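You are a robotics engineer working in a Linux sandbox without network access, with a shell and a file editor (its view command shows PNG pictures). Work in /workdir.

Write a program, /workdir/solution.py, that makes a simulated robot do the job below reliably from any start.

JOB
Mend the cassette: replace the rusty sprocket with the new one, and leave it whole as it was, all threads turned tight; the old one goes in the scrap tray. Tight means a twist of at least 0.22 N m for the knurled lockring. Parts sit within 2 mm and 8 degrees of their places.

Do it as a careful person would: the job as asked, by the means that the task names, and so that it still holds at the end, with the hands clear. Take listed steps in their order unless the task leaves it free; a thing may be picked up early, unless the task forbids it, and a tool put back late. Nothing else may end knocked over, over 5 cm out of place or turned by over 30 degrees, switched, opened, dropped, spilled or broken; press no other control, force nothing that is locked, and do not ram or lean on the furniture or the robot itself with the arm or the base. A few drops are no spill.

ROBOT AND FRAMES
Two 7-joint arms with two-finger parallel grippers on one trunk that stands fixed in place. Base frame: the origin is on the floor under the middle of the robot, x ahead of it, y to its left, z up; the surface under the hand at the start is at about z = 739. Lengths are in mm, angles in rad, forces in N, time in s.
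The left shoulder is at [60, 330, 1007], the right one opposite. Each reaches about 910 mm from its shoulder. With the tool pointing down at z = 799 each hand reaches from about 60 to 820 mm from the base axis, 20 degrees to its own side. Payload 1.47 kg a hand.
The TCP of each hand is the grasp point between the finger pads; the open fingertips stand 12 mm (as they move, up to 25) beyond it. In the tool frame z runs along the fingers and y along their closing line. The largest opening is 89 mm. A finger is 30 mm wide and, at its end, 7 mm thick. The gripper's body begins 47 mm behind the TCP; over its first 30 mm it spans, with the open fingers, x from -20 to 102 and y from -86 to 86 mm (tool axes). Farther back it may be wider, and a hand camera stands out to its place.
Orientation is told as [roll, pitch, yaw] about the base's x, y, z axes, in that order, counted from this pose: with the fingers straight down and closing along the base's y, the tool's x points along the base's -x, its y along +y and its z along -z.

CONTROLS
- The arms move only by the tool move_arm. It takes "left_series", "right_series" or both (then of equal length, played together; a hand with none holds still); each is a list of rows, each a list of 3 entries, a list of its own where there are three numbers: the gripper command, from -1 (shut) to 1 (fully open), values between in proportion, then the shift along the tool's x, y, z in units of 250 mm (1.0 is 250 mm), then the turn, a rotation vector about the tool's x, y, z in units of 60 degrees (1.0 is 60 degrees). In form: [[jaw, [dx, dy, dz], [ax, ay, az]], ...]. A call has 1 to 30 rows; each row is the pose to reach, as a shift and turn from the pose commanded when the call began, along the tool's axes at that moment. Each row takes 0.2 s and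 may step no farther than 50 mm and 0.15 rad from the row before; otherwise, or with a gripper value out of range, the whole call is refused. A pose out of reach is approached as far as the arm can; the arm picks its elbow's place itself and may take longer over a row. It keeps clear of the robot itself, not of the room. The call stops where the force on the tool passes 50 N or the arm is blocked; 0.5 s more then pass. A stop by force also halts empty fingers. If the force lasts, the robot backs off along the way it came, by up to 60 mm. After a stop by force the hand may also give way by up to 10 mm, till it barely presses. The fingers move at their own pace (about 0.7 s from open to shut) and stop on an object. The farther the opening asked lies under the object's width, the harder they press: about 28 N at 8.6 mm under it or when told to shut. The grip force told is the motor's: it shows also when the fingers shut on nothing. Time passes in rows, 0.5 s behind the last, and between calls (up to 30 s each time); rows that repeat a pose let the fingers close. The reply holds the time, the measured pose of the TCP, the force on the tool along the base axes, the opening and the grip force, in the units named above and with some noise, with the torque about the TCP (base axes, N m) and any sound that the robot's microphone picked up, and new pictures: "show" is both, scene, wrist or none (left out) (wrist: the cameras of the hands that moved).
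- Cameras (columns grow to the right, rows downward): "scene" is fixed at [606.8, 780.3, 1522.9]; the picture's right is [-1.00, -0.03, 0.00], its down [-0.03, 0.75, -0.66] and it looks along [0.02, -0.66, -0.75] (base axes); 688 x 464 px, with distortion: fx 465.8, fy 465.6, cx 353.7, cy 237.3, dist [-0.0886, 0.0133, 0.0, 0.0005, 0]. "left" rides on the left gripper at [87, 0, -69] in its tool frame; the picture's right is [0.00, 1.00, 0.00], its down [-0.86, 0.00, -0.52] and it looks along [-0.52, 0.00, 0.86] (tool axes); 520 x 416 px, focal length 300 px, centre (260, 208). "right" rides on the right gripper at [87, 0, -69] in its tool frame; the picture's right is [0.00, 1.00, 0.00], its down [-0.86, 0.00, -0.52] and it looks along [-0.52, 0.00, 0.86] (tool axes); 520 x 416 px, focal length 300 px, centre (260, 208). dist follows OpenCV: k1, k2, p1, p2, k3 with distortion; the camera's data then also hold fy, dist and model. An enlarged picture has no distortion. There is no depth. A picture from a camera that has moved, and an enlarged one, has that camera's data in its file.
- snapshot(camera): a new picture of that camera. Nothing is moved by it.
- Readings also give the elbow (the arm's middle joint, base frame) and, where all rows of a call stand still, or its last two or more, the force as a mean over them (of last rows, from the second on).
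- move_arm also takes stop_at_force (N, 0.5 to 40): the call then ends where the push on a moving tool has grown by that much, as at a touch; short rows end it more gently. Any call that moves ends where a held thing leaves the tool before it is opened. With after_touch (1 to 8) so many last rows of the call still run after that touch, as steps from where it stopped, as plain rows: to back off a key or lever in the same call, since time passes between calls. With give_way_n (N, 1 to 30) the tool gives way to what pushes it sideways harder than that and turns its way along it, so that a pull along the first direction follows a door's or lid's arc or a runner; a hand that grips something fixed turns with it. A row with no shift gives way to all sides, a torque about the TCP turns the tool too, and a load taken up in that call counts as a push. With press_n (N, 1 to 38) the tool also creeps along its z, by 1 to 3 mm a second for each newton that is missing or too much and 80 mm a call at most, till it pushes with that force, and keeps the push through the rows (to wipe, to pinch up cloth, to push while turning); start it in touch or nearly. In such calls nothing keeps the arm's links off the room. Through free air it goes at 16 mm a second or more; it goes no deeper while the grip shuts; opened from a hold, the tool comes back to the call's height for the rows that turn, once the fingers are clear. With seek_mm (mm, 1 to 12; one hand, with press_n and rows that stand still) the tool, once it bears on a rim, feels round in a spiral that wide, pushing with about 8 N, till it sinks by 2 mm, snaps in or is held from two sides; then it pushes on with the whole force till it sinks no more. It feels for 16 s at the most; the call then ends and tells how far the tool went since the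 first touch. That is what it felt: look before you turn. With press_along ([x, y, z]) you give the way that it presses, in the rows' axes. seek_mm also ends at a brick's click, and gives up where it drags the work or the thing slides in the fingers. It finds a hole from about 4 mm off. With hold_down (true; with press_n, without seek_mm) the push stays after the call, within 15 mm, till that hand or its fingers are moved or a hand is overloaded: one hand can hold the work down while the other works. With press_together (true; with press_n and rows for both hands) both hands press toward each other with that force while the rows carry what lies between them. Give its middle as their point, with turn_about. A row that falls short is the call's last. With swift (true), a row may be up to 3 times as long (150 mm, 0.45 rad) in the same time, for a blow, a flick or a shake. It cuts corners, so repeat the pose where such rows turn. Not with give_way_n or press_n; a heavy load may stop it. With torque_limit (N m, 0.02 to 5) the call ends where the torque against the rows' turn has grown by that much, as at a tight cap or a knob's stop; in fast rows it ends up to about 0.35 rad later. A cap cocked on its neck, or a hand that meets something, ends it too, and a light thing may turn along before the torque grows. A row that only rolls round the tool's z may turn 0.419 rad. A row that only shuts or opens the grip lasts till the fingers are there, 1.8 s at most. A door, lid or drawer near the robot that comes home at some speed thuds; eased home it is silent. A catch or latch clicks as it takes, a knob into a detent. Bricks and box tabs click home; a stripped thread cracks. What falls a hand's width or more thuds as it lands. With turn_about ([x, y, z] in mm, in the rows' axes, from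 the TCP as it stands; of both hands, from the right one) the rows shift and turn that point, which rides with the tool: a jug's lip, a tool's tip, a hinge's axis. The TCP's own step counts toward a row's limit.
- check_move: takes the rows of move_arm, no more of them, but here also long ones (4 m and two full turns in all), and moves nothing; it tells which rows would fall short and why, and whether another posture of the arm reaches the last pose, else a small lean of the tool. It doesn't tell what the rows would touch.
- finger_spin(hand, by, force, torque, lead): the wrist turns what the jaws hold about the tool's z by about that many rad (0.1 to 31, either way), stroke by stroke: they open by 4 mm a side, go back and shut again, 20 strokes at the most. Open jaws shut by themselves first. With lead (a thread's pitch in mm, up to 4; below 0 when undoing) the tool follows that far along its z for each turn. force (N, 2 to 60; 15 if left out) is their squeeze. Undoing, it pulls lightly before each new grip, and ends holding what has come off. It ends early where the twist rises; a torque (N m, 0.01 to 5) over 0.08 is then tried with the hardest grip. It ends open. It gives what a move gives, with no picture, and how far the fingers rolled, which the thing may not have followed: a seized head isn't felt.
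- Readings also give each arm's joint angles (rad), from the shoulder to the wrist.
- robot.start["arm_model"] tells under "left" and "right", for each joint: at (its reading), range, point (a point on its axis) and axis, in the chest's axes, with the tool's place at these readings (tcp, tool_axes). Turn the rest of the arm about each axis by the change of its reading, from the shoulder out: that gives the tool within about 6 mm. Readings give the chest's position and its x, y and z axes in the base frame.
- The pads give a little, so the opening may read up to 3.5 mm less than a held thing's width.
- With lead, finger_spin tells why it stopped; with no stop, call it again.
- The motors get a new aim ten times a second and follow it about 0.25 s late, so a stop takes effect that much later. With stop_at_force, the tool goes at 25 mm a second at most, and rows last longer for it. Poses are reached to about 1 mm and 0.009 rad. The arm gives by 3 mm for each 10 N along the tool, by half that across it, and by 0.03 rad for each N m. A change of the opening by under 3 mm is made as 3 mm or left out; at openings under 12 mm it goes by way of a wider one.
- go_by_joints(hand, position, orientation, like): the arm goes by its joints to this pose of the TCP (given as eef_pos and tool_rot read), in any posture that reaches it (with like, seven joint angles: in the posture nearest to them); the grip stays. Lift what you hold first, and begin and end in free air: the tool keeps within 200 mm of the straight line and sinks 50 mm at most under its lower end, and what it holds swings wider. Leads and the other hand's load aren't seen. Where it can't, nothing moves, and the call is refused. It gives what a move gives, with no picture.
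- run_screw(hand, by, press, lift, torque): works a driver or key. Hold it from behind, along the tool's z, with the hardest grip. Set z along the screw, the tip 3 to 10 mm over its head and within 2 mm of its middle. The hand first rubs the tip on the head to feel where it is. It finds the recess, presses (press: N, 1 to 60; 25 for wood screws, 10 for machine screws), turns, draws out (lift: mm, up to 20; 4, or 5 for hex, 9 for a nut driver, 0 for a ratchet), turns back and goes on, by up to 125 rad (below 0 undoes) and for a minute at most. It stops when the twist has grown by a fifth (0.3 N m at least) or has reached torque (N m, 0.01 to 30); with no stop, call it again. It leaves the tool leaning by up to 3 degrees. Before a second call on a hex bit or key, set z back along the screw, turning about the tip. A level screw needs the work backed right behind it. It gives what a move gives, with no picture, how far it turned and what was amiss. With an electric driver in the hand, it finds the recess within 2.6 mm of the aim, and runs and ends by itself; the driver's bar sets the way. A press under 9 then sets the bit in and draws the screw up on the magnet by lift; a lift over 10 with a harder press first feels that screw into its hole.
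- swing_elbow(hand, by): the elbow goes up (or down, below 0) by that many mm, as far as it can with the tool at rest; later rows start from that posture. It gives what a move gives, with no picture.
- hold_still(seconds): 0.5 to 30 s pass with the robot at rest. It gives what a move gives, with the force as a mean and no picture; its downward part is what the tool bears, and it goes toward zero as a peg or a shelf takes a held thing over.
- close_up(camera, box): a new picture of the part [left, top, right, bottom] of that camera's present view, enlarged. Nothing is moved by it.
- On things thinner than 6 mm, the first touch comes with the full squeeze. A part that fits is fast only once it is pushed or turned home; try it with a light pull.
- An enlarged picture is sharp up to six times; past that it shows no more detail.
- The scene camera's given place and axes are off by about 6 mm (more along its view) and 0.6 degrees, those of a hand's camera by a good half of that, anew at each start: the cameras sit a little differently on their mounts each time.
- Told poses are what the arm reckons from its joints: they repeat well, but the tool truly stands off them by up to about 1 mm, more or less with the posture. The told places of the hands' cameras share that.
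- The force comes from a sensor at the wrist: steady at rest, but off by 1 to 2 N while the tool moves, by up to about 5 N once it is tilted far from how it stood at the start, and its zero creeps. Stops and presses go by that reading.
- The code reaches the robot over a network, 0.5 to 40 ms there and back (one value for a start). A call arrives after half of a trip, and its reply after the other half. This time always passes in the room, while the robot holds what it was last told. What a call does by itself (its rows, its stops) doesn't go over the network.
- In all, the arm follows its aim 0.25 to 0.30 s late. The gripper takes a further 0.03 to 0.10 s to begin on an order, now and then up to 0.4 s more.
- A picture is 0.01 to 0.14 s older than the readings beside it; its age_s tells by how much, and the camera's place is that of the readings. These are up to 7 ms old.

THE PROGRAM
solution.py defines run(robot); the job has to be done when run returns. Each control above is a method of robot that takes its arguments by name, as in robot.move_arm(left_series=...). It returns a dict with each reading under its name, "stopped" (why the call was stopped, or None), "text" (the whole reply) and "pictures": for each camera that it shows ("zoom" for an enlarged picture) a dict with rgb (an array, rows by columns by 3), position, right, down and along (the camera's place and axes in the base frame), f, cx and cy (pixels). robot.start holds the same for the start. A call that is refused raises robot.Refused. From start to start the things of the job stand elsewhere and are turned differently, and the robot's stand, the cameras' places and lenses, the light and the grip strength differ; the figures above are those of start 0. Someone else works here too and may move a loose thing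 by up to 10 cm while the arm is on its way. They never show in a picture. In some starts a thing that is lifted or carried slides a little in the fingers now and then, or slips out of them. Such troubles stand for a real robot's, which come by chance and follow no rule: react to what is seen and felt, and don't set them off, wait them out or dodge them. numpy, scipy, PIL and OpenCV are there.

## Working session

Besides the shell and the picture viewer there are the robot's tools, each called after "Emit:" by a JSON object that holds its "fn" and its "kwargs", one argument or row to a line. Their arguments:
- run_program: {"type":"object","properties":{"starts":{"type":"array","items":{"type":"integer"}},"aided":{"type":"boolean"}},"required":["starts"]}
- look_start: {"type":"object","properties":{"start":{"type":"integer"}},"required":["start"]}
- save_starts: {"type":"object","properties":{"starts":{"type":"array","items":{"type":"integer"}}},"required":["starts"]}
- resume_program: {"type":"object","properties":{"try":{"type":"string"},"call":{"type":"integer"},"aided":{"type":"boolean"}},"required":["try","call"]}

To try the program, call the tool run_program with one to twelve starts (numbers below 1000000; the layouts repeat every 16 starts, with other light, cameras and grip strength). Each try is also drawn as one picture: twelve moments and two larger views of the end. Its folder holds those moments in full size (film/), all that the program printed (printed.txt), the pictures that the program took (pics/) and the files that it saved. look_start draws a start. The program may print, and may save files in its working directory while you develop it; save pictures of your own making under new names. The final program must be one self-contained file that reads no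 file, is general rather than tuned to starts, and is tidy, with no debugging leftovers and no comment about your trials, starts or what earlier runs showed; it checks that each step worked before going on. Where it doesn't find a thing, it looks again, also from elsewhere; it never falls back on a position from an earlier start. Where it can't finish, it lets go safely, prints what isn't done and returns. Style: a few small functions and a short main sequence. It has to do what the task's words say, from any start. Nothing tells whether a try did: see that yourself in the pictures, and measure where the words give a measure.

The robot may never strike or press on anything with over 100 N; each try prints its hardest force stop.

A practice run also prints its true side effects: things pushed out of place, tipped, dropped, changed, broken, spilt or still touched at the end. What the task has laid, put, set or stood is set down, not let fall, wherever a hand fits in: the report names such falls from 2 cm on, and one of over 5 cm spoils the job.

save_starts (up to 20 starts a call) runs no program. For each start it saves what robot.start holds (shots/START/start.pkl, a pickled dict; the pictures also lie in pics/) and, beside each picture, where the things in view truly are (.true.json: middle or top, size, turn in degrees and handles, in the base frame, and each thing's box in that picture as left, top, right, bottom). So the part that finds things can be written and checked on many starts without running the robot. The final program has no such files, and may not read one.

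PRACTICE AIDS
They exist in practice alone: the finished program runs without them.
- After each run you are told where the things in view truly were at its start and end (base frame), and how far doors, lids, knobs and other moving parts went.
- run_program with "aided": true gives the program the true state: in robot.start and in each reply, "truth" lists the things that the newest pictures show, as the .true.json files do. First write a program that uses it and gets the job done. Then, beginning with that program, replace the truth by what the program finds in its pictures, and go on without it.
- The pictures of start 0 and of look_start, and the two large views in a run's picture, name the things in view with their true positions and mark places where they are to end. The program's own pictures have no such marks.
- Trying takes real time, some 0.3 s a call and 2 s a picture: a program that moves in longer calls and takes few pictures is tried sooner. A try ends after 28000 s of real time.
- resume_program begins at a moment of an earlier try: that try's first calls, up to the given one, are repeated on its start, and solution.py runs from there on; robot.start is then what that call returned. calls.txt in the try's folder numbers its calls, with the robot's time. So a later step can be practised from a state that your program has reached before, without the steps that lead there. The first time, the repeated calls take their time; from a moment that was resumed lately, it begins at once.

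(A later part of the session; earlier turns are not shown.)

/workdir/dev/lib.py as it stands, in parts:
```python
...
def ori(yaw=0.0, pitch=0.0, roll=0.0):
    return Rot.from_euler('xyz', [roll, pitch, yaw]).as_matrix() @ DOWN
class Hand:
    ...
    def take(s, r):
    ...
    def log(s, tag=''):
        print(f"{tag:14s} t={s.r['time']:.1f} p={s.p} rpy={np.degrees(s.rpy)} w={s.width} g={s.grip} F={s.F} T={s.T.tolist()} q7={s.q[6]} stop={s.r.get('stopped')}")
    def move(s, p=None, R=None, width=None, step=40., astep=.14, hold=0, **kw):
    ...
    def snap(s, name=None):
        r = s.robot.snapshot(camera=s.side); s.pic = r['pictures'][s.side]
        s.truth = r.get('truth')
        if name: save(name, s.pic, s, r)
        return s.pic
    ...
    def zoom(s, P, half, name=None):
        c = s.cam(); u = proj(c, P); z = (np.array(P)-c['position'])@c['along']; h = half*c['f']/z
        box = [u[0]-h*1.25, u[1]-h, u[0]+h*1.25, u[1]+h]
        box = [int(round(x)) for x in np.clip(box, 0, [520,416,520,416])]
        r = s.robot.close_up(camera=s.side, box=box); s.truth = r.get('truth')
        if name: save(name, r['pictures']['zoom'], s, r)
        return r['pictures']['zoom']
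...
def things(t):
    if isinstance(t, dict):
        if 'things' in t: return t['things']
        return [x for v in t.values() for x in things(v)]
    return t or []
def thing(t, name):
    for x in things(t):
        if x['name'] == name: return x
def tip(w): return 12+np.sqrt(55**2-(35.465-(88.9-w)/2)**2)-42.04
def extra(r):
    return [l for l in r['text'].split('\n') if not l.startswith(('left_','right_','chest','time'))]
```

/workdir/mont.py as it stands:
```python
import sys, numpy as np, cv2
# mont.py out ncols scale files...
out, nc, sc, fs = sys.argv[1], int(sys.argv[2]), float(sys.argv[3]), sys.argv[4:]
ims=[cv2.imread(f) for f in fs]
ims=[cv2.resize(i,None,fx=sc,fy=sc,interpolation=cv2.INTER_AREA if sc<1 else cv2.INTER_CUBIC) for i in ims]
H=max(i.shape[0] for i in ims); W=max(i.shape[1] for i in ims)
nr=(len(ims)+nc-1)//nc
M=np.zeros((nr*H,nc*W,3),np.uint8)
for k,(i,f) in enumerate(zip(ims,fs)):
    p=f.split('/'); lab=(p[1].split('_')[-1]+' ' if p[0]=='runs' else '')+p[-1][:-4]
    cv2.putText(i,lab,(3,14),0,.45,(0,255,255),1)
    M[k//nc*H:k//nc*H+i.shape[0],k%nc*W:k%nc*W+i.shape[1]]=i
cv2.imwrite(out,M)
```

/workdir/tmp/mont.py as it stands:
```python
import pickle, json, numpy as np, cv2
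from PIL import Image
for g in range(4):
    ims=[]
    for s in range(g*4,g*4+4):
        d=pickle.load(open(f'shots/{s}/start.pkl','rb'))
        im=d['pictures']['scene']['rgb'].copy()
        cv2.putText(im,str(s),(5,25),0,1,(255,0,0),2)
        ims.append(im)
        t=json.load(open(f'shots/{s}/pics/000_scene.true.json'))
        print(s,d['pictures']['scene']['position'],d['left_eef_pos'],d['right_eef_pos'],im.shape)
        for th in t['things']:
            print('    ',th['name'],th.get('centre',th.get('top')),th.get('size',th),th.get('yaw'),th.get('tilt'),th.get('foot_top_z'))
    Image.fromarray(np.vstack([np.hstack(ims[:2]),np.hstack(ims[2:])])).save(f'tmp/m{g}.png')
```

Emit:
{"fn": "run_program", "kwargs": {
  "starts": [5],
  "aided": true
}}

```text
start 5: the program ran to its end; ended at 118 s after 34 calls; force stops 0; side effects: wc lockring is still touched; picture: runs/003_start5/film.png
truly, at the start (base frame, mm): riveted sprocket cluster middle [681.0, 86.0, 811.0], turned -82.0 degrees; sixteen tooth sprocket middle [681.0, 86.0, 820.0], turned -82.0 degrees; new sprocket middle [594.0, 415.0, 761.0], turned -32.0 degrees; thirteen tooth sprocket middle [681.0, 86.0, 829.0], turned -82.0 degrees; spacer ring middle [681.0, 86.0, 832.0], turned -82.0 degrees; twelve tooth sprocket middle [681.0, 86.0, 834.0], turned -82.0 degrees; knurled lockring middle [681.0, 86.0, 838.0], turned -114.0 degrees; rusty sprocket middle [681.0, 86.0, 824.0], turned -82.0 degrees; scrap top [749.0, -67.0, 746.0], turned -79.0 degrees; sprocket board middle [652.0, 329.0, 753.0], turned -82.0 degrees; cassette stand middle [681.0, 86.0, 790.0], turned -82.0 degrees
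truly, at the end (base frame, mm): riveted sprocket cluster middle [681.0, 86.0, 811.0], turned -82.0 degrees; sixteen tooth sprocket middle [681.0, 86.0, 820.0], turned -82.0 degrees; new sprocket middle [594.0, 415.0, 761.0], turned -32.0 degrees; thirteen tooth sprocket middle [681.0, 86.0, 829.0], turned -82.0 degrees; spacer ring middle [681.0, 86.0, 832.0], turned -82.0 degrees; twelve tooth sprocket middle [681.0, 86.0, 834.0], turned -82.0 degrees; knurled lockring middle [681.0, 86.0, 840.0], turned -38.0 degrees; rusty sprocket middle [681.0, 86.0, 824.0], turned -82.0 degrees; scrap top [749.0, -67.0, 746.0], turned -79.0 degrees; cassette stand middle [681.0, 86.0, 790.0], turned -82.0 degrees; scrap tray middle [749.0, -67.0, 757.0], turned -79.0 degrees; sprocket board middle [652.0, 329.0, 753.0], turned -82.0 degrees; cassette leaflet middle [956.0, 160.0, 875.0], turned -78.0 degrees
         t=25.8 p=[531.   85.8 781.2] rpy=[ 0.    0.   98.03] w=40.0 g=0.0 F=[0.3 0.1 0. ] T=[-0.03, 0.03, -0.01] q7=-1.278 stop=None
above          t=30.9 p=[680.9  85.7 871.3] rpy=[ 0.    0.   98.03] w=28.1 g=0.1 F=[-0.1 -0.2 -0.1] T=[0.02, -0.02, -0.01] q7=-1.285 stop=None
touch          t=34.0 p=[680.5  85.5 867.8] rpy=[ 0.    0.   98.03] w=28.1 g=0.1 F=[-0.4 -0.1  0.8] T=[0.03, -0.04, 0.0] q7=-1.286 stop=stopped in row 13 (left hand): the force on the tool changed by as much as was asked; the commanded pose now lies on the row's line, as far along as the tool got
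843.0737168049537
               t=35.2 p=[681.5  85.5 872.9] rpy=[ 0.    0.   98.03] w=49.9 g=0.0 F=[ 0.  -0.1 -0.2] T=[0.02, 0.0, -0.01] q7=-1.283 stop=None
down           t=36.0 p=[681.8  86.4 863.9] rpy=[ 0.    0.   98.03] w=49.9 g=0.1 F=[-0.2  0.   0.1] T=[0.0, -0.04, 0.0] q7=-1.288 stop=None
grip           t=37.1 p=[681.   85.4 863.8] rpy=[ 0.    0.11 98.03] w=39.3 g=27.9 F=[-0.8 -1.8  2.2] T=[-0.02, -0.07, 0.01] q7=-1.286 stop=None
spin           t=61.9 p=[681.1  86.2 864.6] rpy=[ -0.29   0.11 -98.43] w=58.5 g=0.1 F=[ 0.  -0.1  0. ] T=[0.02, 0.0, -0.01] q7=1.529 stop=None
['fingers rolled: -6.004', 'strokes: 3']
{'name': 'knurled lockring', 'centre': [681.0, 86.0, 839.0], 'size': [39.0, 39.0, 10.0], 'yaw': -130.0, 'tilt': 0, 'foot_top_z': [834.0, 844.0]} {'name': 'cassette stand', 'centre': [681.0, 86.0, 790.0], 'size': [138.0, 119.0, 95.0], 'yaw': -82.0, 'tilt': 0, 'foot_top_z': [743.0, 838.0]}
spin           t=96.3 p=[680.9  85.3 865.4] rpy=[  -0.52   -0.29 -114.71] w=58.5 g=0.0 F=[ 0.  -0.2 -0.1] T=[0.03, 0.01, -0.02] q7=1.351 stop=None
['fingers rolled: -6.004', 'strokes: 3']
{'name': 'knurled lockring', 'centre': [681.0, 86.0, 840.0], 'size': [39.0, 39.0, 10.0], 'yaw': -145.0, 'tilt': 0, 'foot_top_z': [835.0, 845.0]} {'name': 'cassette stand', 'centre': [681.0, 86.0, 790.0], 'size': [138.0, 119.0, 95.0], 'yaw': -82.0, 'tilt': 0, 'foot_top_z': [743.0, 838.0]}
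spin           t=117.5 p=[679.8  83.8 869.4] rpy=[  0.17  -0.69 155.5 ] w=0.0 g=22.1 F=[-0.1 -0.1  0.3] T=[-0.01, 0.0, -0.02] q7=-0.086 stop=the grip shut on nothing
['fingers rolled: -1.571', 'strokes: 2', 'stopped: the grip shut on nothing']
{'name': 'knurled lockring', 'centre': [681.0, 86.0, 840.0], 'size': [39.0, 39.0, 10.0], 'yaw': -38.0, 'tilt': 0, 'foot_top_z': [835.0, 845.0]} {'name': 'cassette stand', 'centre': [681.0, 86.0, 790.0], 'size': [138.0, 119.0, 95.0], 'yaw': -82.0, 'tilt': 0, 'foot_top_z': [743.0, 838.0]}
```

```bash
cd /workdir; R=$(ls -d runs/* | tail -1); head -22 $R/printed.txt; ls $R/pics | grep png | xargs; tail -3 $R/calls.txt
```

```text
mat            t=3.2 p=[531.   85.9 842. ] rpy=[ 0.17 -0.29 98.2 ] w=88.9 g=0.0 F=[0.  0.  0.1] T=[-0.01, -0.02, -0.01] q7=-1.215 stop=None
touch          t=7.1 p=[531.3  86.1 755.7] rpy=[ 0.11  0.   98.03] w=87.9 g=0.3 F=[ 0.1  0.  -0.1] T=[0.0, 0.01, -0.02] q7=-1.321 stop=stopped in row 10 (left hand): the force on the tool changed by as much as was asked; the commanded pose now lies on the row's line, as far along as the tool got
88 743.2847438471985 ["left joints allow a turn about the tool's z of: [2.793, -4.712]", "stopped in row 10 (left hand): the force on the tool changed by as much as was asked; the commanded pose now lies on the row's line, as far along as the tool got"]
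still          t=8.1 p=[531.3  86.1 755. ] rpy=[ 0.    0.   98.03] w=88.4 g=0.2 F=[-0.1 -0.1  0.5] T=[-0.01, -0.02, -0.01] q7=-1.321 stop=None
up             t=8.8 p=[529.9  85.8 769.7] rpy=[ 0.    0.   98.03] w=87.9 g=0.1 F=[-0.1  0.   0. ] T=[0.0, -0.02, 0.0] q7=-1.304 stop=None
touch          t=12.8 p=[530.7  86.2 763.4] rpy=[ 0.    0.   98.03] w=60.1 g=0.0 F=[0.2 0.  0.3] T=[0.0, 0.01, -0.01] q7=-1.309 stop=stopped in row 11 (left hand): the force on the tool changed by as much as was asked; the commanded pose now lies on the row's line, as far along as the tool got
60 742.6338411705824 ["left joints allow a turn about the tool's z of: [2.793, -4.712]", "stopped in row 11 (left hand): the force on the tool changed by as much as was asked; the commanded pose now lies on the row's line, as far along as the tool got"]
still          t=13.9 p=[530.7  86.2 763.4] rpy=[ 0.    0.   98.03] w=60.1 g=0.0 F=[-0.1  0.1  0.1] T=[0.0, -0.02, -0.01] q7=-1.309 stop=None
up             t=14.6 p=[530.4  85.9 777.8] rpy=[ 0.    0.   98.03] w=60.1 g=0.1 F=[-0.2 -0.1 -0.1] T=[0.01, -0.02, -0.02] q7=-1.29 stop=None
touch          t=18.6 p=[531.   86.3 765.4] rpy=[ 0.    0.   98.03] w=49.9 g=0.0 F=[-0.1 -0.1  0.2] T=[0.01, -0.04, 0.0] q7=-1.304 stop=stopped in row 11 (left hand): the force on the tool changed by as much as was asked; the commanded pose now lies on the row's line, as far along as the tool got
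50 742.8080821649068 ["left joints allow a turn about the tool's z of: [2.793, -4.712]", "stopped in row 11 (left hand): the force on the tool changed by as much as was asked; the commanded pose now lies on the row's line, as far along as the tool got"]
still          t=19.6 p=[531.   86.3 765.4] rpy=[ 0.    0.   98.03] w=49.9 g=0.0 F=[-0.1  0.   0.1] T=[0.01, -0.03, 0.0] q7=-1.304 stop=None
up             t=20.3 p=[530.9  85.9 779.9] rpy=[ 0.    0.   98.03] w=49.9 g=0.1 F=[-0.1 -0.1 -0.1] T=[0.02, -0.01, 0.0] q7=-1.285 stop=None
touch          t=24.1 p=[531.1  85.6 766.6] rpy=[ 0.    0.   98.03] w=40.0 g=0.0 F=[ 0.  -0.1  0.3] T=[0.02, 0.0, -0.01] q7=-1.297 stop=stopped in row 10 (left hand): the force on the tool changed by as much as was asked; the commanded pose now lies on the row's line, as far along as the tool got
40 742.7542896956902 ["left joints allow a turn about the tool's z of: [2.793, -4.712]", "stopped in row 10 (left hand): the force on the tool changed by as much as was asked; the commanded pose now lies on the row's line, as far along as the tool got"]
still          t=25.1 p=[531.2  85.6 766.6] rpy=[ 0.    0.   98.03] w=40.0 g=0.1 F=[ 0.1 -0.1  0.1] T=[0.02, 0.01, 0.0] q7=-1.297 stop=None
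up             t=25.8 p=[531.   85.8 781.2] rpy=[ 0.    0.   98.03] w=40.0 g=0.0 F=[0.3 0.1 0. ] T=[-0.03, 0.03, -0.01] q7=-1.278 stop=None
above          t=30.9 p=[680.9  85.7 871.3] rpy=[ 0.    0.   98.03] w=28.1 g=0.1 F=[-0.1 -0.2 -0.1] T=[0.02, -0.02, -0.01] q7=-1.285 stop=None
touch          t=34.0 p=[680.5  85.5 867.8] rpy=[ 0.    0.   98.03] w=28.1 g=0.1 F=[-0.4 -0.1  0.8] T=[0.03, -0.04, 0.0] q7=-1.286 stop=stopped in row 13 (left hand): the force on the tool changed by as much as was asked; the commanded pose now lies on the row's line, as far along as the tool got
843.0737168049537
               t=35.2 p=[681.5  85.5 872.9] rpy=[ 0.    0.   98.03] w=49.9 g=0.0 F=[ 0.  -0.1 -0.2] T=[0.02, 0.0, -0.01] q7=-1.283 stop=None
down           t=36.0 p=[681.8  86.4 863.9] rpy=[ 0.    0.   98.03] w=49.9 g=0.1 F=[-0.2  0.   0.1] T=[0.0, -0.04, 0.0] q7=-1.288 stop=None
000_left.png 000_right.png 000_scene.png 026_left.png 031_left.png 032_zoom.png 034_zoom.png 037_left.png 040_left.png 043_left.png
32 96.3 s snapshot
33 117.5 s finger_spin
34 117.5 s snapshot
```

```bash
cd /workdir; R=runs/003_start5/pics; python3 mont.py tmp/a.png 3 1 $R/031_left.png $R/032_zoom.png $R/034_zoom.png $R/037_left.png $R/040_left.png $R/043_left.png
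```

```text
(no output)
```

View /workdir/tmp/a.png

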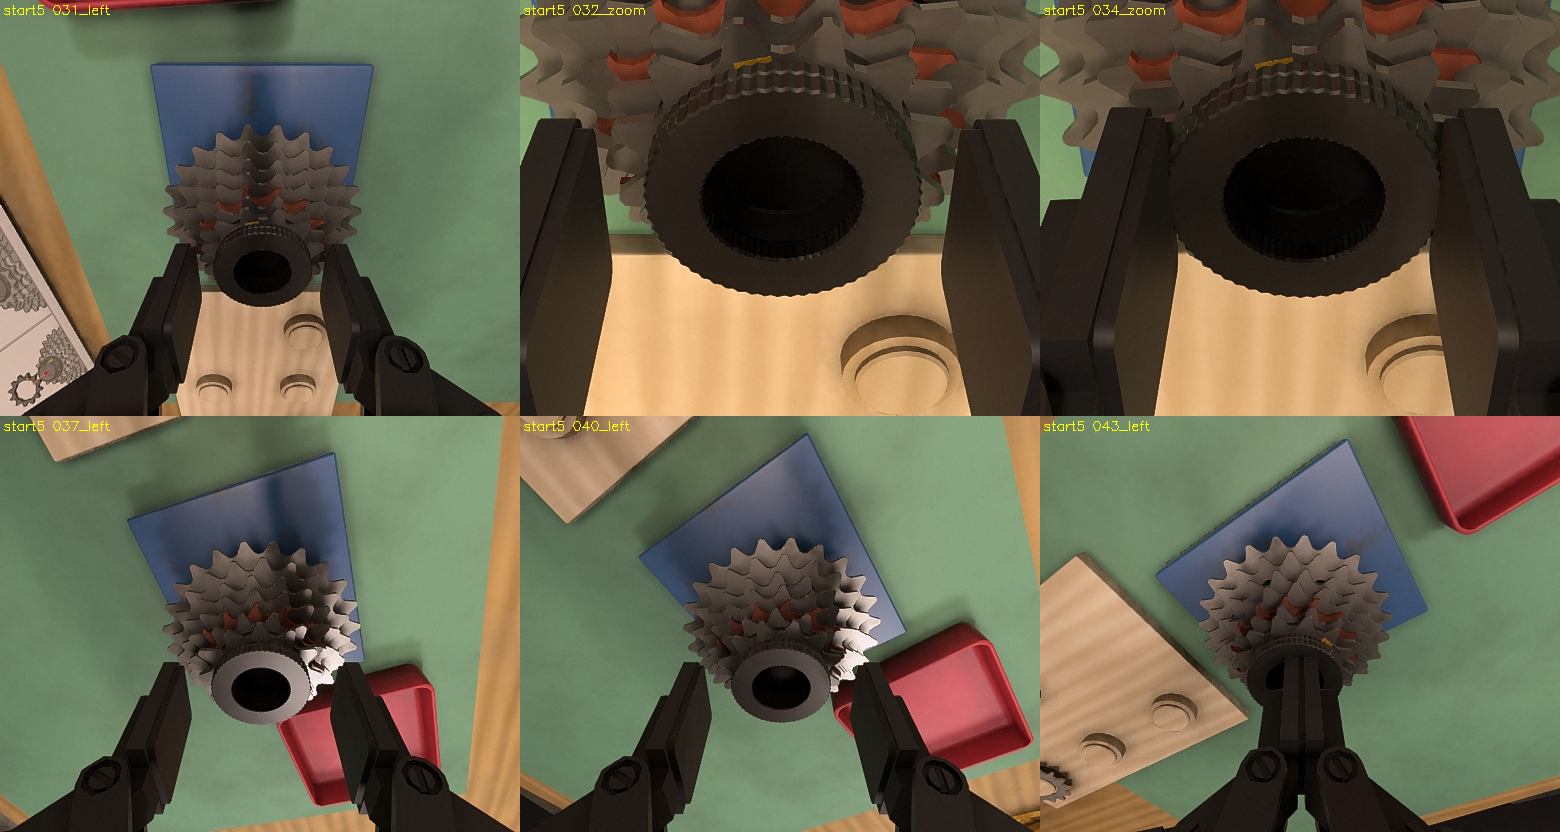

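```bash
cd /workdir; cat > dev/e3.py <<'E'
def run(robot):
    h = Hand(robot)
    T = robot.start['truth']
    L = thing(T,'knurled lockring'); C = np.array(L['centre']); C[2] = 843.
    yaw = np.radians(thing(T,'rusty sprocket')['yaw']+180)
    def err(tag):
        print(f"{tag:10s} t={h.r['time']}", h.p-h.cp, np.degrees(Rot.from_matrix(h.R@h.cR.T).as_rotvec()), h.F)
    h.move(C+[0,0,100], ori(yaw)); err('a')
    for i in range(3): h.take(robot.hold_still(seconds=.5)); err('still')
    for d in ([0,0,-30],[0,0,10],[0,0,-10],[10,0,0],[-10,0,0],[0,10,0],[0,-10,0]):
        h.move(h.cp+d); err(str(d))
        for i in range(2): h.take(robot.hold_still(seconds=.5)); err('still')
    for d in ([.2,0,0],[-.2,0,0],[0,.2,0],[0,-.2,0],[0,0,.2],[0,0,-.2]):
        for i in range(5):
            h.move(h.cp+d); err(str(d))
    for i in range(10):
        h.move(h.cp+[0,0,-2]); err('down2')
    for i in range(10):
        h.move(h.cp+[0,0,2]); err('up2')
    for i in range(4):
        r = robot.snapshot(camera='left'); c=r['pictures']['left']; print(r.keys()); print({k:(v.tolist() if hasattr(v,'tolist') else v) for k,v in c.items() if k!='rgb'})
    print(h.r['text'])
E
cat dev/lib.py dev/e3.py > solution.py
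```

```text
(no output)
```

Emit:
{"fn": "run_program", "kwargs": {
  "starts": [5],
  "aided": true
}}

```text
start 5: the program ran to its end; ended at 62 s after 79 calls; force stops 0; side effects: none; picture: runs/004_start5/film.png
truly, at the start (base frame, mm): riveted sprocket cluster middle [681.0, 86.0, 811.0], turned -82.0 degrees; sixteen tooth sprocket middle [681.0, 86.0, 820.0], turned -82.0 degrees; new sprocket middle [594.0, 415.0, 761.0], turned -32.0 degrees; thirteen tooth sprocket middle [681.0, 86.0, 829.0], turned -82.0 degrees; spacer ring middle [681.0, 86.0, 832.0], turned -82.0 degrees; twelve tooth sprocket middle [681.0, 86.0, 834.0], turned -82.0 degrees; knurled lockring middle [681.0, 86.0, 838.0], turned -114.0 degrees; rusty sprocket middle [681.0, 86.0, 824.0], turned -82.0 degrees; scrap top [749.0, -67.0, 746.0], turned -79.0 degrees; sprocket board middle [652.0, 329.0, 753.0], turned -82.0 degrees; cassette stand middle [681.0, 86.0, 790.0], turned -82.0 degrees
truly, at the end (base frame, mm): riveted sprocket cluster middle [681.0, 86.0, 811.0], turned -82.0 degrees; sixteen tooth sprocket middle [681.0, 86.0, 820.0], turned -82.0 degrees; new sprocket middle [594.0, 415.0, 761.0], turned -32.0 degrees; thirteen tooth sprocket middle [681.0, 86.0, 829.0], turned -82.0 degrees; spacer ring middle [681.0, 86.0, 832.0], turned -82.0 degrees; twelve tooth sprocket middle [681.0, 86.0, 834.0], turned -82.0 degrees; knurled lockring middle [681.0, 86.0, 838.0], turned -114.0 degrees; rusty sprocket middle [681.0, 86.0, 824.0], turned -82.0 degrees; scrap top [749.0, -67.0, 746.0], turned -79.0 degrees; cassette stand middle [681.0, 86.0, 790.0], turned -82.0 degrees; scrap tray middle [749.0, -67.0, 757.0], turned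 -79.0 degrees; cassette leaflet middle [956.0, 160.0, 875.0], turned -78.0 degrees; sprocket board middle [652.0, 329.0, 753.0], turned -82.0 degrees
1 -0.3  0. ]
up2        t=55.5 [0.3 0.  0.2] [ 0.19 -0.15  0.09] [-0.1 -0.2  0.1]
up2        t=56.2 [ 0.2  0.2 -0.2] [ 0.19 -0.15  0.09] [ 0.   0.  -0.2]
up2        t=57.0 [0.2 0.1 0.3] [ 0.19 -0.15  0.09] [ 0.   0.1 -0.2]
up2        t=57.7 [ 0.2  0.2 -0.9] [ 0.19 -0.15  0.09] [ 0.   0.  -0.2]
up2        t=58.4 [ 0.   0.3 -0.4] [ 0.19 -0.15  0.09] [-0.2 -0.3 -0.2]
up2        t=59.2 [0.  0.  0.1] [ 0.19 -0.15  0.09] [ 0.2  0.  -0.1]
up2        t=59.9 [0.1 0.  0.2] [ 0.19 -0.15  0.09] [ 0.1 -0.1 -0.3]
up2        t=60.6 [ 0.   0.2 -1. ] [ 0.19 -0.15  0.09] [ 0.1 -0.1  0. ]
up2        t=61.4 [-0.2  0.1 -0.4] [ 0.19 -0.15  0.09] [-0.1 -0.2 -0.2]
up2        t=62.1 [ 0.1  0.1 -0.3] [ 0.19 -0.15  0.09] [ 0.1 -0.2 -0.2]
dict_keys(['stopped', 'text', 'taken', 'truth', 'pictures'])
{'position': [694.4, 0.5, 981.4], 'right': [-0.9902, -0.1399, -0.002], 'down': [-0.1206, 0.8462, 0.519], 'along': [-0.071, 0.5141, -0.8548], 'f': 299.5, 'cx': 260.0, 'cy': 208.0, 'age_s': 0.041}
dict_keys(['stopped', 'text', 'taken', 'truth', 'pictures'])
{'position': [694.4, 0.5, 981.4], 'right': [-0.9902, -0.1399, -0.002], 'down': [-0.1206, 0.8462, 0.5189], 'along': [-0.071, 0.5141, -0.8548], 'f': 299.5, 'cx': 260.0, 'cy': 208.0, 'age_s': 0.028}
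dict_keys(['stopped', 'text', 'taken', 'truth', 'pictures'])
{'position': [694.4, 0.5, 981.4], 'right': [-0.9902, -0.1399, -0.002], 'down': [-0.1206, 0.8462, 0.5189], 'along': [-0.071, 0.5141, -0.8548], 'f': 299.5, 'cx': 260.0, 'cy': 208.0, 'age_s': 0.048}
dict_keys(['stopped', 'text', 'taken', 'truth', 'pictures'])
{'position': [694.4, 0.5, 981.4], 'right': [-0.9902, -0.1399, -0.002], 'down': [-0.1206, 0.8462, 0.5189], 'along': [-0.071, 0.5141, -0.8548], 'f': 299.5, 'cx': 260.0, 'cy': 208.0, 'age_s': 0.025}
time: 62.1
left_eef_pos: [681.1, 86.1, 912.7]
left_tool_rot: [-0.003, -0.003, 1.712]
left_wrist_force: [0.1, -0.2, -0.2]
left_torque: [0.03, 0.02, -0.01]
left_width: 88.9
left_grasp_force: 0.0
left_joint angles: [0.798, 0.902, -0.792, 1.068, 0.6, 1.384, -1.319]
left_elbow: [263.0, 175.0, 1160.0]
right_eef_pos: [353.1, -169.5, 1114.8]
right_tool_rot: [0.002, 0.0, 0.0]
right_wrist_force: [0.4, 0.3, 0.0]
right_torque: [-0.05, 0.06, 0.0]
right_width: 88.9
right_grasp_force: 0.2
right_joint angles: [1.066, -0.527, -0.401, 2.059, -0.197, 1.573, -2.428]
right_elbow: [26.9, -431.8, 1285.1]
left joints allow a turn about the tool's z of: [1.92, -4.538]
chest position: [0.0, -0.1, 1007.1]
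chest axes: [[1.0, 0.0, 0.0], [0.0, 1.0, 0.0], [0.0, 0.0, 1.0]]
```

```bash
cd /workdir; R=$(ls -d runs/* | tail -1); head -72 $R/printed.txt
```

```text
a          t=3.1 [ 0.3 -0.9 -0.1] [ 0.19 -0.09  0.2 ] [-0.2 -0.3  0.3]
still      t=4.2 [ 0.  -0.2 -0.2] [ 0.19 -0.15  0.09] [-0.1 -0.1 -0.3]
still      t=5.2 [ 0.  -0.2 -0.2] [ 0.19 -0.15  0.09] [-0.1  0.2 -0.1]
still      t=6.2 [ 0.  -0.2 -0.2] [ 0.19 -0.15  0.09] [-0.1 -0.1 -0.1]
[0, 0, -30] t=6.9 [-0.1  0.3  1.9] [ 0.15 -0.27  0.09] [-0.1  0.   0.7]
still      t=7.9 [ 0.1  0.1 -0.2] [ 0.19 -0.15  0.09] [ 0.2  0.  -0.1]
still      t=8.9 [ 0.1  0.1 -0.2] [ 0.19 -0.15  0.09] [-0.1  0.   0.1]
[0, 0, 10] t=9.7 [-0.4  0.1 -1.4] [ 0.18 -0.03  0.09] [-0.1  0.   0. ]
still      t=10.7 [-0.1  0.  -0.9] [ 0.19 -0.15  0.09] [-0.1 -0.1  0.1]
still      t=11.7 [-0.1  0.  -1. ] [ 0.19 -0.15  0.09] [-0.1 -0.2  0.2]
[0, 0, -10] t=12.4 [-0.2  0.  -0.3] [ 0.18 -0.03  0.09] [-0.1  0.   0.6]
still      t=13.4 [ 0.   0.1 -0.2] [ 0.19 -0.15  0.09] [ 0.1 -0.2  0.2]
still      t=14.5 [ 0.   0.1 -0.2] [ 0.19 -0.15  0.09] [0.  0.1 0.2]
[10, 0, 0] t=15.2 [-0.1 -0.2 -0.1] [ 0.19 -0.15  0.09] [ 0.  -0.1  0.1]
still      t=16.2 [-0.1  0.3 -0.3] [ 0.19 -0.15  0.09] [-0.3  0.   0.1]
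still      t=17.2 [-0.1  0.3 -0.4] [ 0.19 -0.15  0.09] [ 0.  -0.1  0. ]
[-10, 0, 0] t=17.9 [ 0.3  0.5 -0.6] [ 0.12 -0.04  0.09] [ 0.   0.3 -0.1]
still      t=19.0 [ 0.3  0.1 -0.3] [ 0.19 -0.15  0.09] [-0.1  0.   0. ]
still      t=20.0 [ 0.3  0.1 -0.2] [ 0.19 -0.15  0.09] [-0.2 -0.1  0.2]
[0, 10, 0] t=20.7 [-0.4 -0.4 -0.4] [ 0.14 -0.15  0.09] [-0.1 -0.2 -0.1]
still      t=21.7 [-0.3 -0.3 -0.4] [ 0.19 -0.15  0.09] [ 0.  -0.1  0.1]
still      t=22.7 [-0.3 -0.2 -0.4] [ 0.19 -0.15  0.09] [-0.1 -0.3  0. ]
[0, -10, 0] t=23.5 [ 0.   0.7 -0.8] [ 0.31 -0.13  0.09] [0.1 0.2 0. ]
still      t=24.5 [-0.1  0.2 -0.5] [ 0.19 -0.15  0.09] [-0.1 -0.1  0. ]
still      t=25.5 [-0.1  0.3 -0.6] [ 0.19 -0.15  0.09] [-0.1 -0.1 -0.1]
[0.2, 0, 0] t=26.2 [-0.3  0.3 -0.5] [ 0.19 -0.15  0.09] [-0.2 -0.1  0.1]
[0.2, 0, 0] t=26.9 [ 0.2  0.  -0.7] [ 0.18 -0.03  0.09] [0.  0.1 0.2]
[0.2, 0, 0] t=27.7 [ 0.2 -0.1 -0.4] [ 0.19 -0.15  0.09] [-0.2  0.  -0.1]
[0.2, 0, 0] t=28.4 [-0.   0.  -0.4] [ 0.19 -0.15  0.09] [-0.1  0.   0.1]
[0.2, 0, 0] t=29.1 [-0.2 -0.1 -0.5] [ 0.19 -0.15  0.09] [-0.1  0.   0. ]
[-0.2, 0, 0] t=29.9 [-0.   0.  -0.5] [ 0.19 -0.15  0.09] [-0.1  0.1 -0.2]
[-0.2, 0, 0] t=30.6 [ 0.2  0.  -0.4] [ 0.19 -0.15  0.09] [-0.1  0.   0.1]
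[-0.2, 0, 0] t=31.4 [ 0.4 -0.1 -0.5] [ 0.19 -0.15  0.09] [ 0.  -0.1  0.1]
[-0.2, 0, 0] t=32.1 [ 0.6  0.  -0.5] [ 0.19 -0.15  0.09] [0.  0.1 0.1]
[-0.2, 0, 0] t=32.8 [-0.1  0.4 -0.2] [ 0.19 -0.15  0.09] [-0.1  0.  -0.2]
[0, 0.2, 0] t=33.5 [-0.2  0.2 -0.6] [ 0.19 -0.15  0.09] [ 0.  -0.2 -0.1]
[0, 0.2, 0] t=34.3 [-0.2  0.  -0.6] [ 0.19 -0.15  0.09] [-0.1 -0.1  0. ]
[0, 0.2, 0] t=35.0 [-0.2 -0.2 -0.5] [ 0.19 -0.15  0.09] [-0.1  0.  -0.3]
[0, 0.2, 0] t=35.7 [-0.2 -0.4 -0.6] [ 0.19 -0.15  0.09] [-0.2  0.  -0.1]
[0, 0.2, 0] t=36.5 [ 0.1  0.3 -0.4] [ 0.19 -0.15  0.09] [-0.2  0.1 -0.1]
[0, -0.2, 0] t=37.2 [ 0.1  0.5 -0.4] [ 0.19 -0.15  0.09] [-0.1 -0.2 -0.2]
[0, -0.2, 0] t=37.9 [-0.4 -0.5 -0.4] [ 0.19 -0.15  0.09] [-0.2  0.1 -0.4]
[0, -0.2, 0] t=38.7 [-0.4 -0.1 -0.4] [ 0.19 -0.15  0.09] [-0.1 -0.1 -0.2]
[0, -0.2, 0] t=39.4 [-0.4  0.1 -0.3] [ 0.19 -0.15  0.09] [-0.3  0.1 -0.2]
[0, -0.2, 0] t=40.1 [-0.4  0.3 -0.3] [ 0.19 -0.15  0.09] [-0.2 -0.2 -0.1]
[0, 0, 0.2] t=40.9 [-0.4  0.3 -0.5] [ 0.19 -0.15  0.09] [-0.3  0.  -0.2]
[0, 0, 0.2] t=41.6 [-0.4  0.3 -0.8] [ 0.19 -0.15  0.09] [-0.3  0.  -0.1]
[0, 0, 0.2] t=42.3 [-0.2  0.3 -0. ] [ 0.19 -0.15  0.09] [ 0.3  0.  -0.2]
[0, 0, 0.2] t=43.1 [-0.2  0.2 -0.2] [ 0.19 -0.15  0.09] [-0.1 -0.2 -0.1]
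[0, 0, 0.2] t=43.8 [-0.2  0.3 -0.5] [ 0.19 -0.15  0.09] [ 0.  -0.1 -0.2]
[0, 0, -0.2] t=44.5 [-0.2  0.3 -0.2] [ 0.19 -0.15  0.09] [ 0.1 -0.3 -0.1]
[0, 0, -0.2] t=45.3 [-0.2  0.3 -0. ] [ 0.19 -0.15  0.09] [0.1 0.  0.1]
[0, 0, -0.2] t=46.0 [-0.2  0.3  0.1] [ 0.19 -0.15  0.09] [ 0.  -0.2 -0.1]
[0, 0, -0.2] t=46.7 [-0.4  0.2 -0.6] [ 0.19 -0.15  0.09] [-0.2  0.  -0.1]
[0, 0, -0.2] t=47.5 [-0.4  0.3 -0.4] [ 0.19 -0.15  0.09] [-0.1 -0.1 -0.2]
down2      t=48.2 [-0.3  0.1 -0.7] [ 0.19 -0.15  0.09] [-0.1 -0.1  0. ]
down2      t=48.9 [-0.5  0.1 -0.8] [ 0.18 -0.03  0.09] [-0.1 -0.1  0.1]
down2      t=49.7 [-0.4  0.   0.1] [ 0.18 -0.03  0.09] [ 0.  -0.1 -0.1]
down2      t=50.4 [-0.5  0.2 -0.5] [ 0.18 -0.03  0.09] [ 0.   0.  -0.1]
down2      t=51.1 [-0.3  0.4 -1. ] [ 0.18 -0.03  0.09] [ 0.2 -0.2 -0.1]
down2      t=51.9 [-0.3  0.2 -0.1] [ 0.19 -0.15  0.09] [ 0.   0.1 -0.1]
down2      t=52.6 [-0.2  0.3 -0.2] [ 0.19 -0.15  0.09] [-0.2 -0.1 -0.2]
down2      t=53.3 [-0.3  0.2 -0.5] [ 0.18 -0.03  0.09] [-0.1 -0.2  0.2]
down2      t=54.0 [-0.2  0.1 -0.9] [ 0.18 -0.03  0.09] [-0.1 -0.4  0.1]
down2      t=54.8 [-0.6  0.1 -0.7] [ 0.18 -0.03  0.09] [-0.1 -0.3  0. ]
up2        t=55.5 [0.3 0.  0.2] [ 0.19 -0.15  0.09] [-0.1 -0.2  0.1]
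up2        t=56.2 [ 0.2  0.2 -0.2] [ 0.19 -0.15  0.09] [ 0.   0.  -0.2]
up2        t=57.0 [0.2 0.1 0.3] [ 0.19 -0.15  0.09] [ 0.   0.1 -0.2]
up2        t=57.7 [ 0.2  0.2 -0.9] [ 0.19 -0.15  0.09] [ 0.   0.  -0.2]
up2        t=58.4 [ 0.   0.3 -0.4] [ 0.19 -0.15  0.09] [-0.2 -0.3 -0.2]
up2        t=59.2 [0.  0.  0.1] [ 0.19 -0.15  0.09] [ 0.2  0.  -0.1]
up2        t=59.9 [0.1 0.  0.2] [ 0.19 -0.15  0.09] [ 0.1 -0.1 -0.3]
```

```bash
cd /workdir; cat >> dev/lib.py <<'E'
def fine(h, p, R=None, tol=(.25,.25,.25), n=10):
    p = np.array(p, float); rng = np.random.default_rng(0)
    h.move(p, R, hold=2, step=25)
    for i in range(n):
        e = p-h.p
        if np.all(np.abs(e) <= tol): break
        h.move(h.cp+np.where(np.abs(e)>tol, e*rng.uniform(.5,1.), 0), hold=1)
    print('   fine', i, h.p-p)
def show(h, *names):
    for x in things(h.truth):
        if any(n in x['name'] for n in names): print('     ', x['name'], x['centre'], x['yaw'], x['tilt'], x['foot_top_z'])
E
cat > dev/e4.py <<'E'
def run(robot):
    h = Hand(robot)
    T = robot.start['truth']
    L = thing(T,'knurled lockring'); C = np.array([681.2,85.8,843.]); 
    yaw = np.radians(thing(T,'rusty sprocket')['yaw']+180)
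    h.move(C+[0,0,100], ori(yaw))
    for k,(dz,a) in enumerate(((100,0),(45,0),(45,-1.5),(45,1.5),(45,3.0))):
        h.move(C+[0,0,dz], ori(yaw+a), hold=3, astep=.14); h.snap('cal%d'%k); h.zoom(C, 26, 'calz%d'%k)
    h.move(C+[0,0,45], ori(yaw), width=52)
    y0 = .1
    h.move(R=ori(y0))
    z = C[2]+tip(39)-4
    for k in range(7):
        fine(h, [C[0],C[1],z], ori(y0)); h.move(width=0); h.log('grip')
        n = 10; a = np.pi
        rows = [[-1, [0,0,-.5*i/n/250],[0,0,-a*i/n/(np.pi/3)]] for i in range(1,n+1)]
        h.take(robot.move_arm(left_series=rows)); h.log('turn'); print(extra(h.r))
        h.cp = h.cp+[0,0,.5]; h.cR = ori(y0+a); z += .5
        if k >= 2:
            h.move(h.cp+[0,0,8], step=1, stop_at_force=4); h.log('pull')
            h.snap(); show(h, 'lockring','stand')
            if not h.r['stopped']: break
            h.move([C[0],C[1],z])
        h.move(width=52); h.move(R=ori(y0+a/2), astep=.4); h.move(R=ori(y0), astep=.4)
    h.move(h.cp+[0,0,30]); h.log('up'); h.snap(); h.zoom(h.p-[0,0,22], 30, 'held')
    h.move(R=ori(yaw)); 
    M = np.array([C[0]-130, C[1]+40, 743.])
    h.move([M[0],M[1],h.cp[2]]); h.zoom(h.p-[0,0,22], 30, 'held2')
    h.move(M+[0,0,tip(39)+6+4]); h.move(h.cp-[0,0,8], step=1, stop_at_force=3); h.log('set'); h.zoom(h.p-[0,0,22], 30, 'set')
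    h.move(width=55); h.move(h.cp+[0,0,25], width=88); h.snap(); show(h,'lockring'); h.zoom(M+[0,0,10], 30, 'parked')
    h.move([M[0],M[1],C[2]+60]); 
    for k,(dz,a) in enumerate(((40,-1.5),(40,1.5),(40,0))):
        h.move(C+[0,0,dz], ori(yaw+a), hold=3); h.zoom(C-[0,0,6], 30, 'hub%d'%k)
    h.zoom(C-[0,0,6], 19, 'hubz')
    h.move(C+[0,-40,25], Rot.from_euler('z',yaw).as_matrix()@ori(0,-.5), hold=3); h.zoom(C-[0,0,6], 19, 'hubs')
    h.move(C+[0,0,50], ori(yaw))
E
cat dev/lib.py dev/e4.py > solution.py
```

```text
(no output)
```

Emit:
{"fn": "run_program", "kwargs": {
  "starts": [5],
  "aided": true
}}

```text
start 5: the program ran to its end; ended at 135 s after 114 calls; force stops 0; side effects: none; picture: runs/005_start5/film.png
truly, at the start (base frame, mm): riveted sprocket cluster middle [681.0, 86.0, 811.0], turned -82.0 degrees; sixteen tooth sprocket middle [681.0, 86.0, 820.0], turned -82.0 degrees; new sprocket middle [594.0, 415.0, 761.0], turned -32.0 degrees; thirteen tooth sprocket middle [681.0, 86.0, 829.0], turned -82.0 degrees; spacer ring middle [681.0, 86.0, 832.0], turned -82.0 degrees; twelve tooth sprocket middle [681.0, 86.0, 834.0], turned -82.0 degrees; knurled lockring middle [681.0, 86.0, 838.0], turned -114.0 degrees; rusty sprocket middle [681.0, 86.0, 824.0], turned -82.0 degrees; scrap top [749.0, -67.0, 746.0], turned -79.0 degrees; sprocket board middle [652.0, 329.0, 753.0], turned -82.0 degrees; cassette stand middle [681.0, 86.0, 790.0], turned -82.0 degrees
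truly, at the end (base frame, mm): riveted sprocket cluster middle [681.0, 86.0, 811.0], turned -82.0 degrees; sixteen tooth sprocket middle [681.0, 86.0, 820.0], turned -82.0 degrees; new sprocket middle [594.0, 415.0, 761.0], turned -32.0 degrees; thirteen tooth sprocket middle [681.0, 86.0, 829.0], turned -82.0 degrees; spacer ring middle [681.0, 86.0, 832.0], turned -82.0 degrees; twelve tooth sprocket middle [681.0, 86.0, 834.0], turned -82.0 degrees; knurled lockring middle [552.0, 126.0, 748.0], turned -22.0 degrees; rusty sprocket middle [681.0, 86.0, 824.0], turned -82.0 degrees; scrap top [749.0, -67.0, 746.0], turned -79.0 degrees; cassette stand middle [681.0, 86.0, 790.0], turned -82.0 degrees; scrap tray middle [749.0, -67.0, 757.0], turned -79.0 degrees; sprocket board middle [652.0, 329.0, 753.0], turned -82.0 degrees; cassette leaflet middle [956.0, 160.0, 875.0], turned -78.0 degrees
eft joints allow a turn about the tool's z of: [3.316, -2.967]"]
pull           t=71.5 p=[681.1  86.  864.6] rpy=[   0.11    0.11 -174.29] w=39.3 g=27.9 F=[-0.7 -0.4  0.1] T=[0.07, -0.01, 0.03] q7=0.103 stop=stopped in row 4 (left hand): the force on the tool changed by as much as was asked; the commanded pose now lies on the row's line, as far along as the tool got
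      knurled lockring [681.0, 86.0, 840.0] 66.0 0 [835.0, 845.0]
      cassette stand [681.0, 86.0, 790.0] -82.0 0 [743.0, 838.0]
   fine 9 [ 0.2   0.8  -0.95]
grip           t=88.0 p=[681.4  86.2 863.6] rpy=[0.   0.11 5.73] w=39.3 g=27.5 F=[ 0.1 -0.3  0. ] T=[0.01, 0.02, -0.01] q7=-2.876 stop=None
turn           t=90.7 p=[680.7  85.8 864.3] rpy=[   0.11   -0.11 -174.47] w=39.3 g=27.9 F=[-0.3 -1.9  0. ] T=[0.02, -0.01, -0.01] q7=0.106 stop=None
["left joints allow a turn about the tool's z of: [3.316, -2.967]"]
pull           t=92.1 p=[680.7  85.8 864.3] rpy=[   0.11   -0.11 -174.47] w=39.3 g=28.1 F=[-0.1 -1.2 -0.1] T=[0.0, 0.01, 0.0] q7=0.108 stop=stopped in row 4 (left hand): the force on the tool changed by as much as was asked; the commanded pose now lies on the row's line, as far along as the tool got
      knurled lockring [681.0, 86.0, 840.0] -114.0 0 [835.0, 845.0]
      cassette stand [681.0, 86.0, 790.0] -82.0 0 [743.0, 838.0]
   fine 5 [ 0.1   0.2  -0.05]
grip           t=103.8 p=[681.3  85.8 864.9] rpy=[0.06 0.11 6.02] w=39.3 g=27.6 F=[ 0.2 -0.1  0.1] T=[0.01, 0.03, -0.02] q7=-2.852 stop=None
turn           t=106.3 p=[681.1  85.9 865.3] rpy=[  -0.23   -0.06 -173.89] w=39.3 g=27.6 F=[ 0.  -0.2  0.2] T=[0.03, 0.0, -0.02] q7=0.12 stop=None
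["left joints allow a turn about the tool's z of: [3.491, -2.967]"]
pull           t=108.5 p=[680.9  86.3 873.5] rpy=[  -0.23    0.   -174.12] w=39.3 g=27.7 F=[ 0.1  0.  -0.4] T=[0.0, 0.02, -0.02] q7=0.12 stop=None
      knurled lockring [681.0, 86.0, 849.0] 66.0 0 [844.0, 854.0]
      cassette stand [681.0, 86.0, 790.0] -82.0 0 [743.0, 838.0]
up             t=109.2 p=[680.6  86.8 902.3] rpy=[  -0.23   -0.11 -174.12] w=39.3 g=27.8 F=[ 0.   0.1 -0.7] T=[0.0, 0.01, -0.02] q7=0.141 stop=None
set            t=116.9 p=[551.2 126.9 772.3] rpy=[-0.11 -0.23 98.2 ] w=39.3 g=27.3 F=[-0.1  0.   0.5] T=[0.02, 0.0, -0.01] q7=-1.491 stop=stopped in row 8 (left hand): the force on the tool changed by as much as was asked; the commanded pose now lies on the row's line, as far along as the tool got
      knurled lockring [552.0, 126.0, 748.0] -22.0 0 [743.0, 753.0]
```

```bash
cd /workdir; R=$(ls -d runs/* | tail -1); head -30 $R/printed.txt | cut -c1-200; ls $R/pics | grep png | xargs; tail -2 $R/calls.txt; python3 mont.py tmp/a.png 3 1 $(ls $R/pics/*zoom.png | tail -9)
```

```text
   fine 9 [0.3  0.3  0.25]
grip           t=38.2 p=[681.5  85.9 863.2] rpy=[0.   0.   5.73] w=39.3 g=27.4 F=[0.  0.1 0. ] T=[-0.02, 0.01, -0.01] q7=-2.876 stop=None
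turn           t=40.8 p=[680.6  86.  864. ] rpy=[   0.      0.11 -174.06] w=39.3 g=27.6 F=[-0.1  0.   0.1] T=[0.05, 0.04, -0.04] q7=0.112 stop=None
["left joints allow a turn about the tool's z of: [3.316, -2.967]"]
   fine 9 [ 0.1  -0.1   0.75]
grip           t=56.5 p=[681.3  85.9 864.2] rpy=[ 0.11 -0.11  5.79] w=39.3 g=28.5 F=[-0.6 -0.1  2. ] T=[0.04, -0.03, 0.0] q7=-2.878 stop=None
turn           t=59.0 p=[680.8  86.  864.7] rpy=[   0.11    0.   -174.12] w=39.3 g=27.5 F=[ 0.1 -0.1  0. ] T=[0.05, -0.04, -0.04] q7=0.112 stop=None
["left joints allow a turn about the tool's z of: [3.316, -2.967]"]
   fine 2 [-0.2  -0.1   0.15]
grip           t=67.6 p=[681.   85.8 864.1] rpy=[0.11 0.   5.84] w=39.3 g=27.9 F=[ 0.  -0.2  0.1] T=[0.06, 0.01, -0.01] q7=-2.88 stop=None
turn           t=70.2 p=[681.1  85.9 864.6] rpy=[   0.11    0.11 -174.12] w=39.3 g=28.1 F=[ 0.  -0.4  0. ] T=[0.06, 0.01, 0.0] q7=0.103 stop=None
["left joints allow a turn about the tool's z of: [3.316, -2.967]"]
pull           t=71.5 p=[681.1  86.  864.6] rpy=[   0.11    0.11 -174.29] w=39.3 g=27.9 F=[-0.7 -0.4  0.1] T=[0.07, -0.01, 0.03] q7=0.103 stop=stopped in row 4 (left hand): the force on the tool chang
      knurled lockring [681.0, 86.0, 840.0] 66.0 0 [835.0, 845.0]
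      cassette stand [681.0, 86.0, 790.0] -82.0 0 [743.0, 838.0]
   fine 9 [ 0.2   0.8  -0.95]
grip           t=88.0 p=[681.4  86.2 863.6] rpy=[0.   0.11 5.73] w=39.3 g=27.5 F=[ 0.1 -0.3  0. ] T=[0.01, 0.02, -0.01] q7=-2.876 stop=None
turn           t=90.7 p=[680.7  85.8 864.3] rpy=[   0.11   -0.11 -174.47] w=39.3 g=27.9 F=[-0.3 -1.9  0. ] T=[0.02, -0.01, -0.01] q7=0.106 stop=None
["left joints allow a turn about the tool's z of: [3.316, -2.967]"]
pull           t=92.1 p=[680.7  85.8 864.3] rpy=[   0.11   -0.11 -174.47] w=39.3 g=28.1 F=[-0.1 -1.2 -0.1] T=[0.0, 0.01, 0.0] q7=0.108 stop=stopped in row 4 (left hand): the force on the tool changed 
      knurled lockring [681.0, 86.0, 840.0] -114.0 0 [835.0, 845.0]
      cassette stand [681.0, 86.0, 790.0] -82.0 0 [743.0, 838.0]
   fine 5 [ 0.1   0.2  -0.05]
grip           t=103.8 p=[681.3  85.8 864.9] rpy=[0.06 0.11 6.02] w=39.3 g=27.6 F=[ 0.2 -0.1  0.1] T=[0.01, 0.03, -0.02] q7=-2.852 stop=None
turn           t=106.3 p=[681.1  85.9 865.3] rpy=[  -0.23   -0.06 -173.89] w=39.3 g=27.6 F=[ 0.  -0.2  0.2] T=[0.03, 0.0, -0.02] q7=0.12 stop=None
["left joints allow a turn about the tool's z of: [3.491, -2.967]"]
pull           t=108.5 p=[680.9  86.3 873.5] rpy=[  -0.23    0.   -174.12] w=39.3 g=27.7 F=[ 0.1  0.  -0.4] T=[0.0, 0.02, -0.02] q7=0.12 stop=None
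      knurled lockring [681.0, 86.0, 849.0] 66.0 0 [844.0, 854.0]
      cassette stand [681.0, 86.0, 790.0] -82.0 0 [743.0, 838.0]
up             t=109.2 p=[680.6  86.8 902.3] rpy=[  -0.23   -0.11 -174.12] w=39.3 g=27.8 F=[ 0.   0.1 -0.7] T=[0.0, 0.01, -0.02] q7=0.141 stop=None
000_left.png 000_right.png 000_scene.png 003_left.png 004_zoom.png 007_left.png 008_zoom.png 010_left.png 011_zoom.png 014_left.png 015_zoom.png 017_left.png 018_zoom.png 068_left.png 090_left.png 107_left.png 109_left.png 110_zoom.png 114_zoom.png 117_zoom.png 121_left.png 122_zoom.png 125_zoom.png 128_zoom.png 130_zoom.png 131_zoom.png 133_zoom.png
113 133.8 s close_up
114 135.3 s move_arm
```

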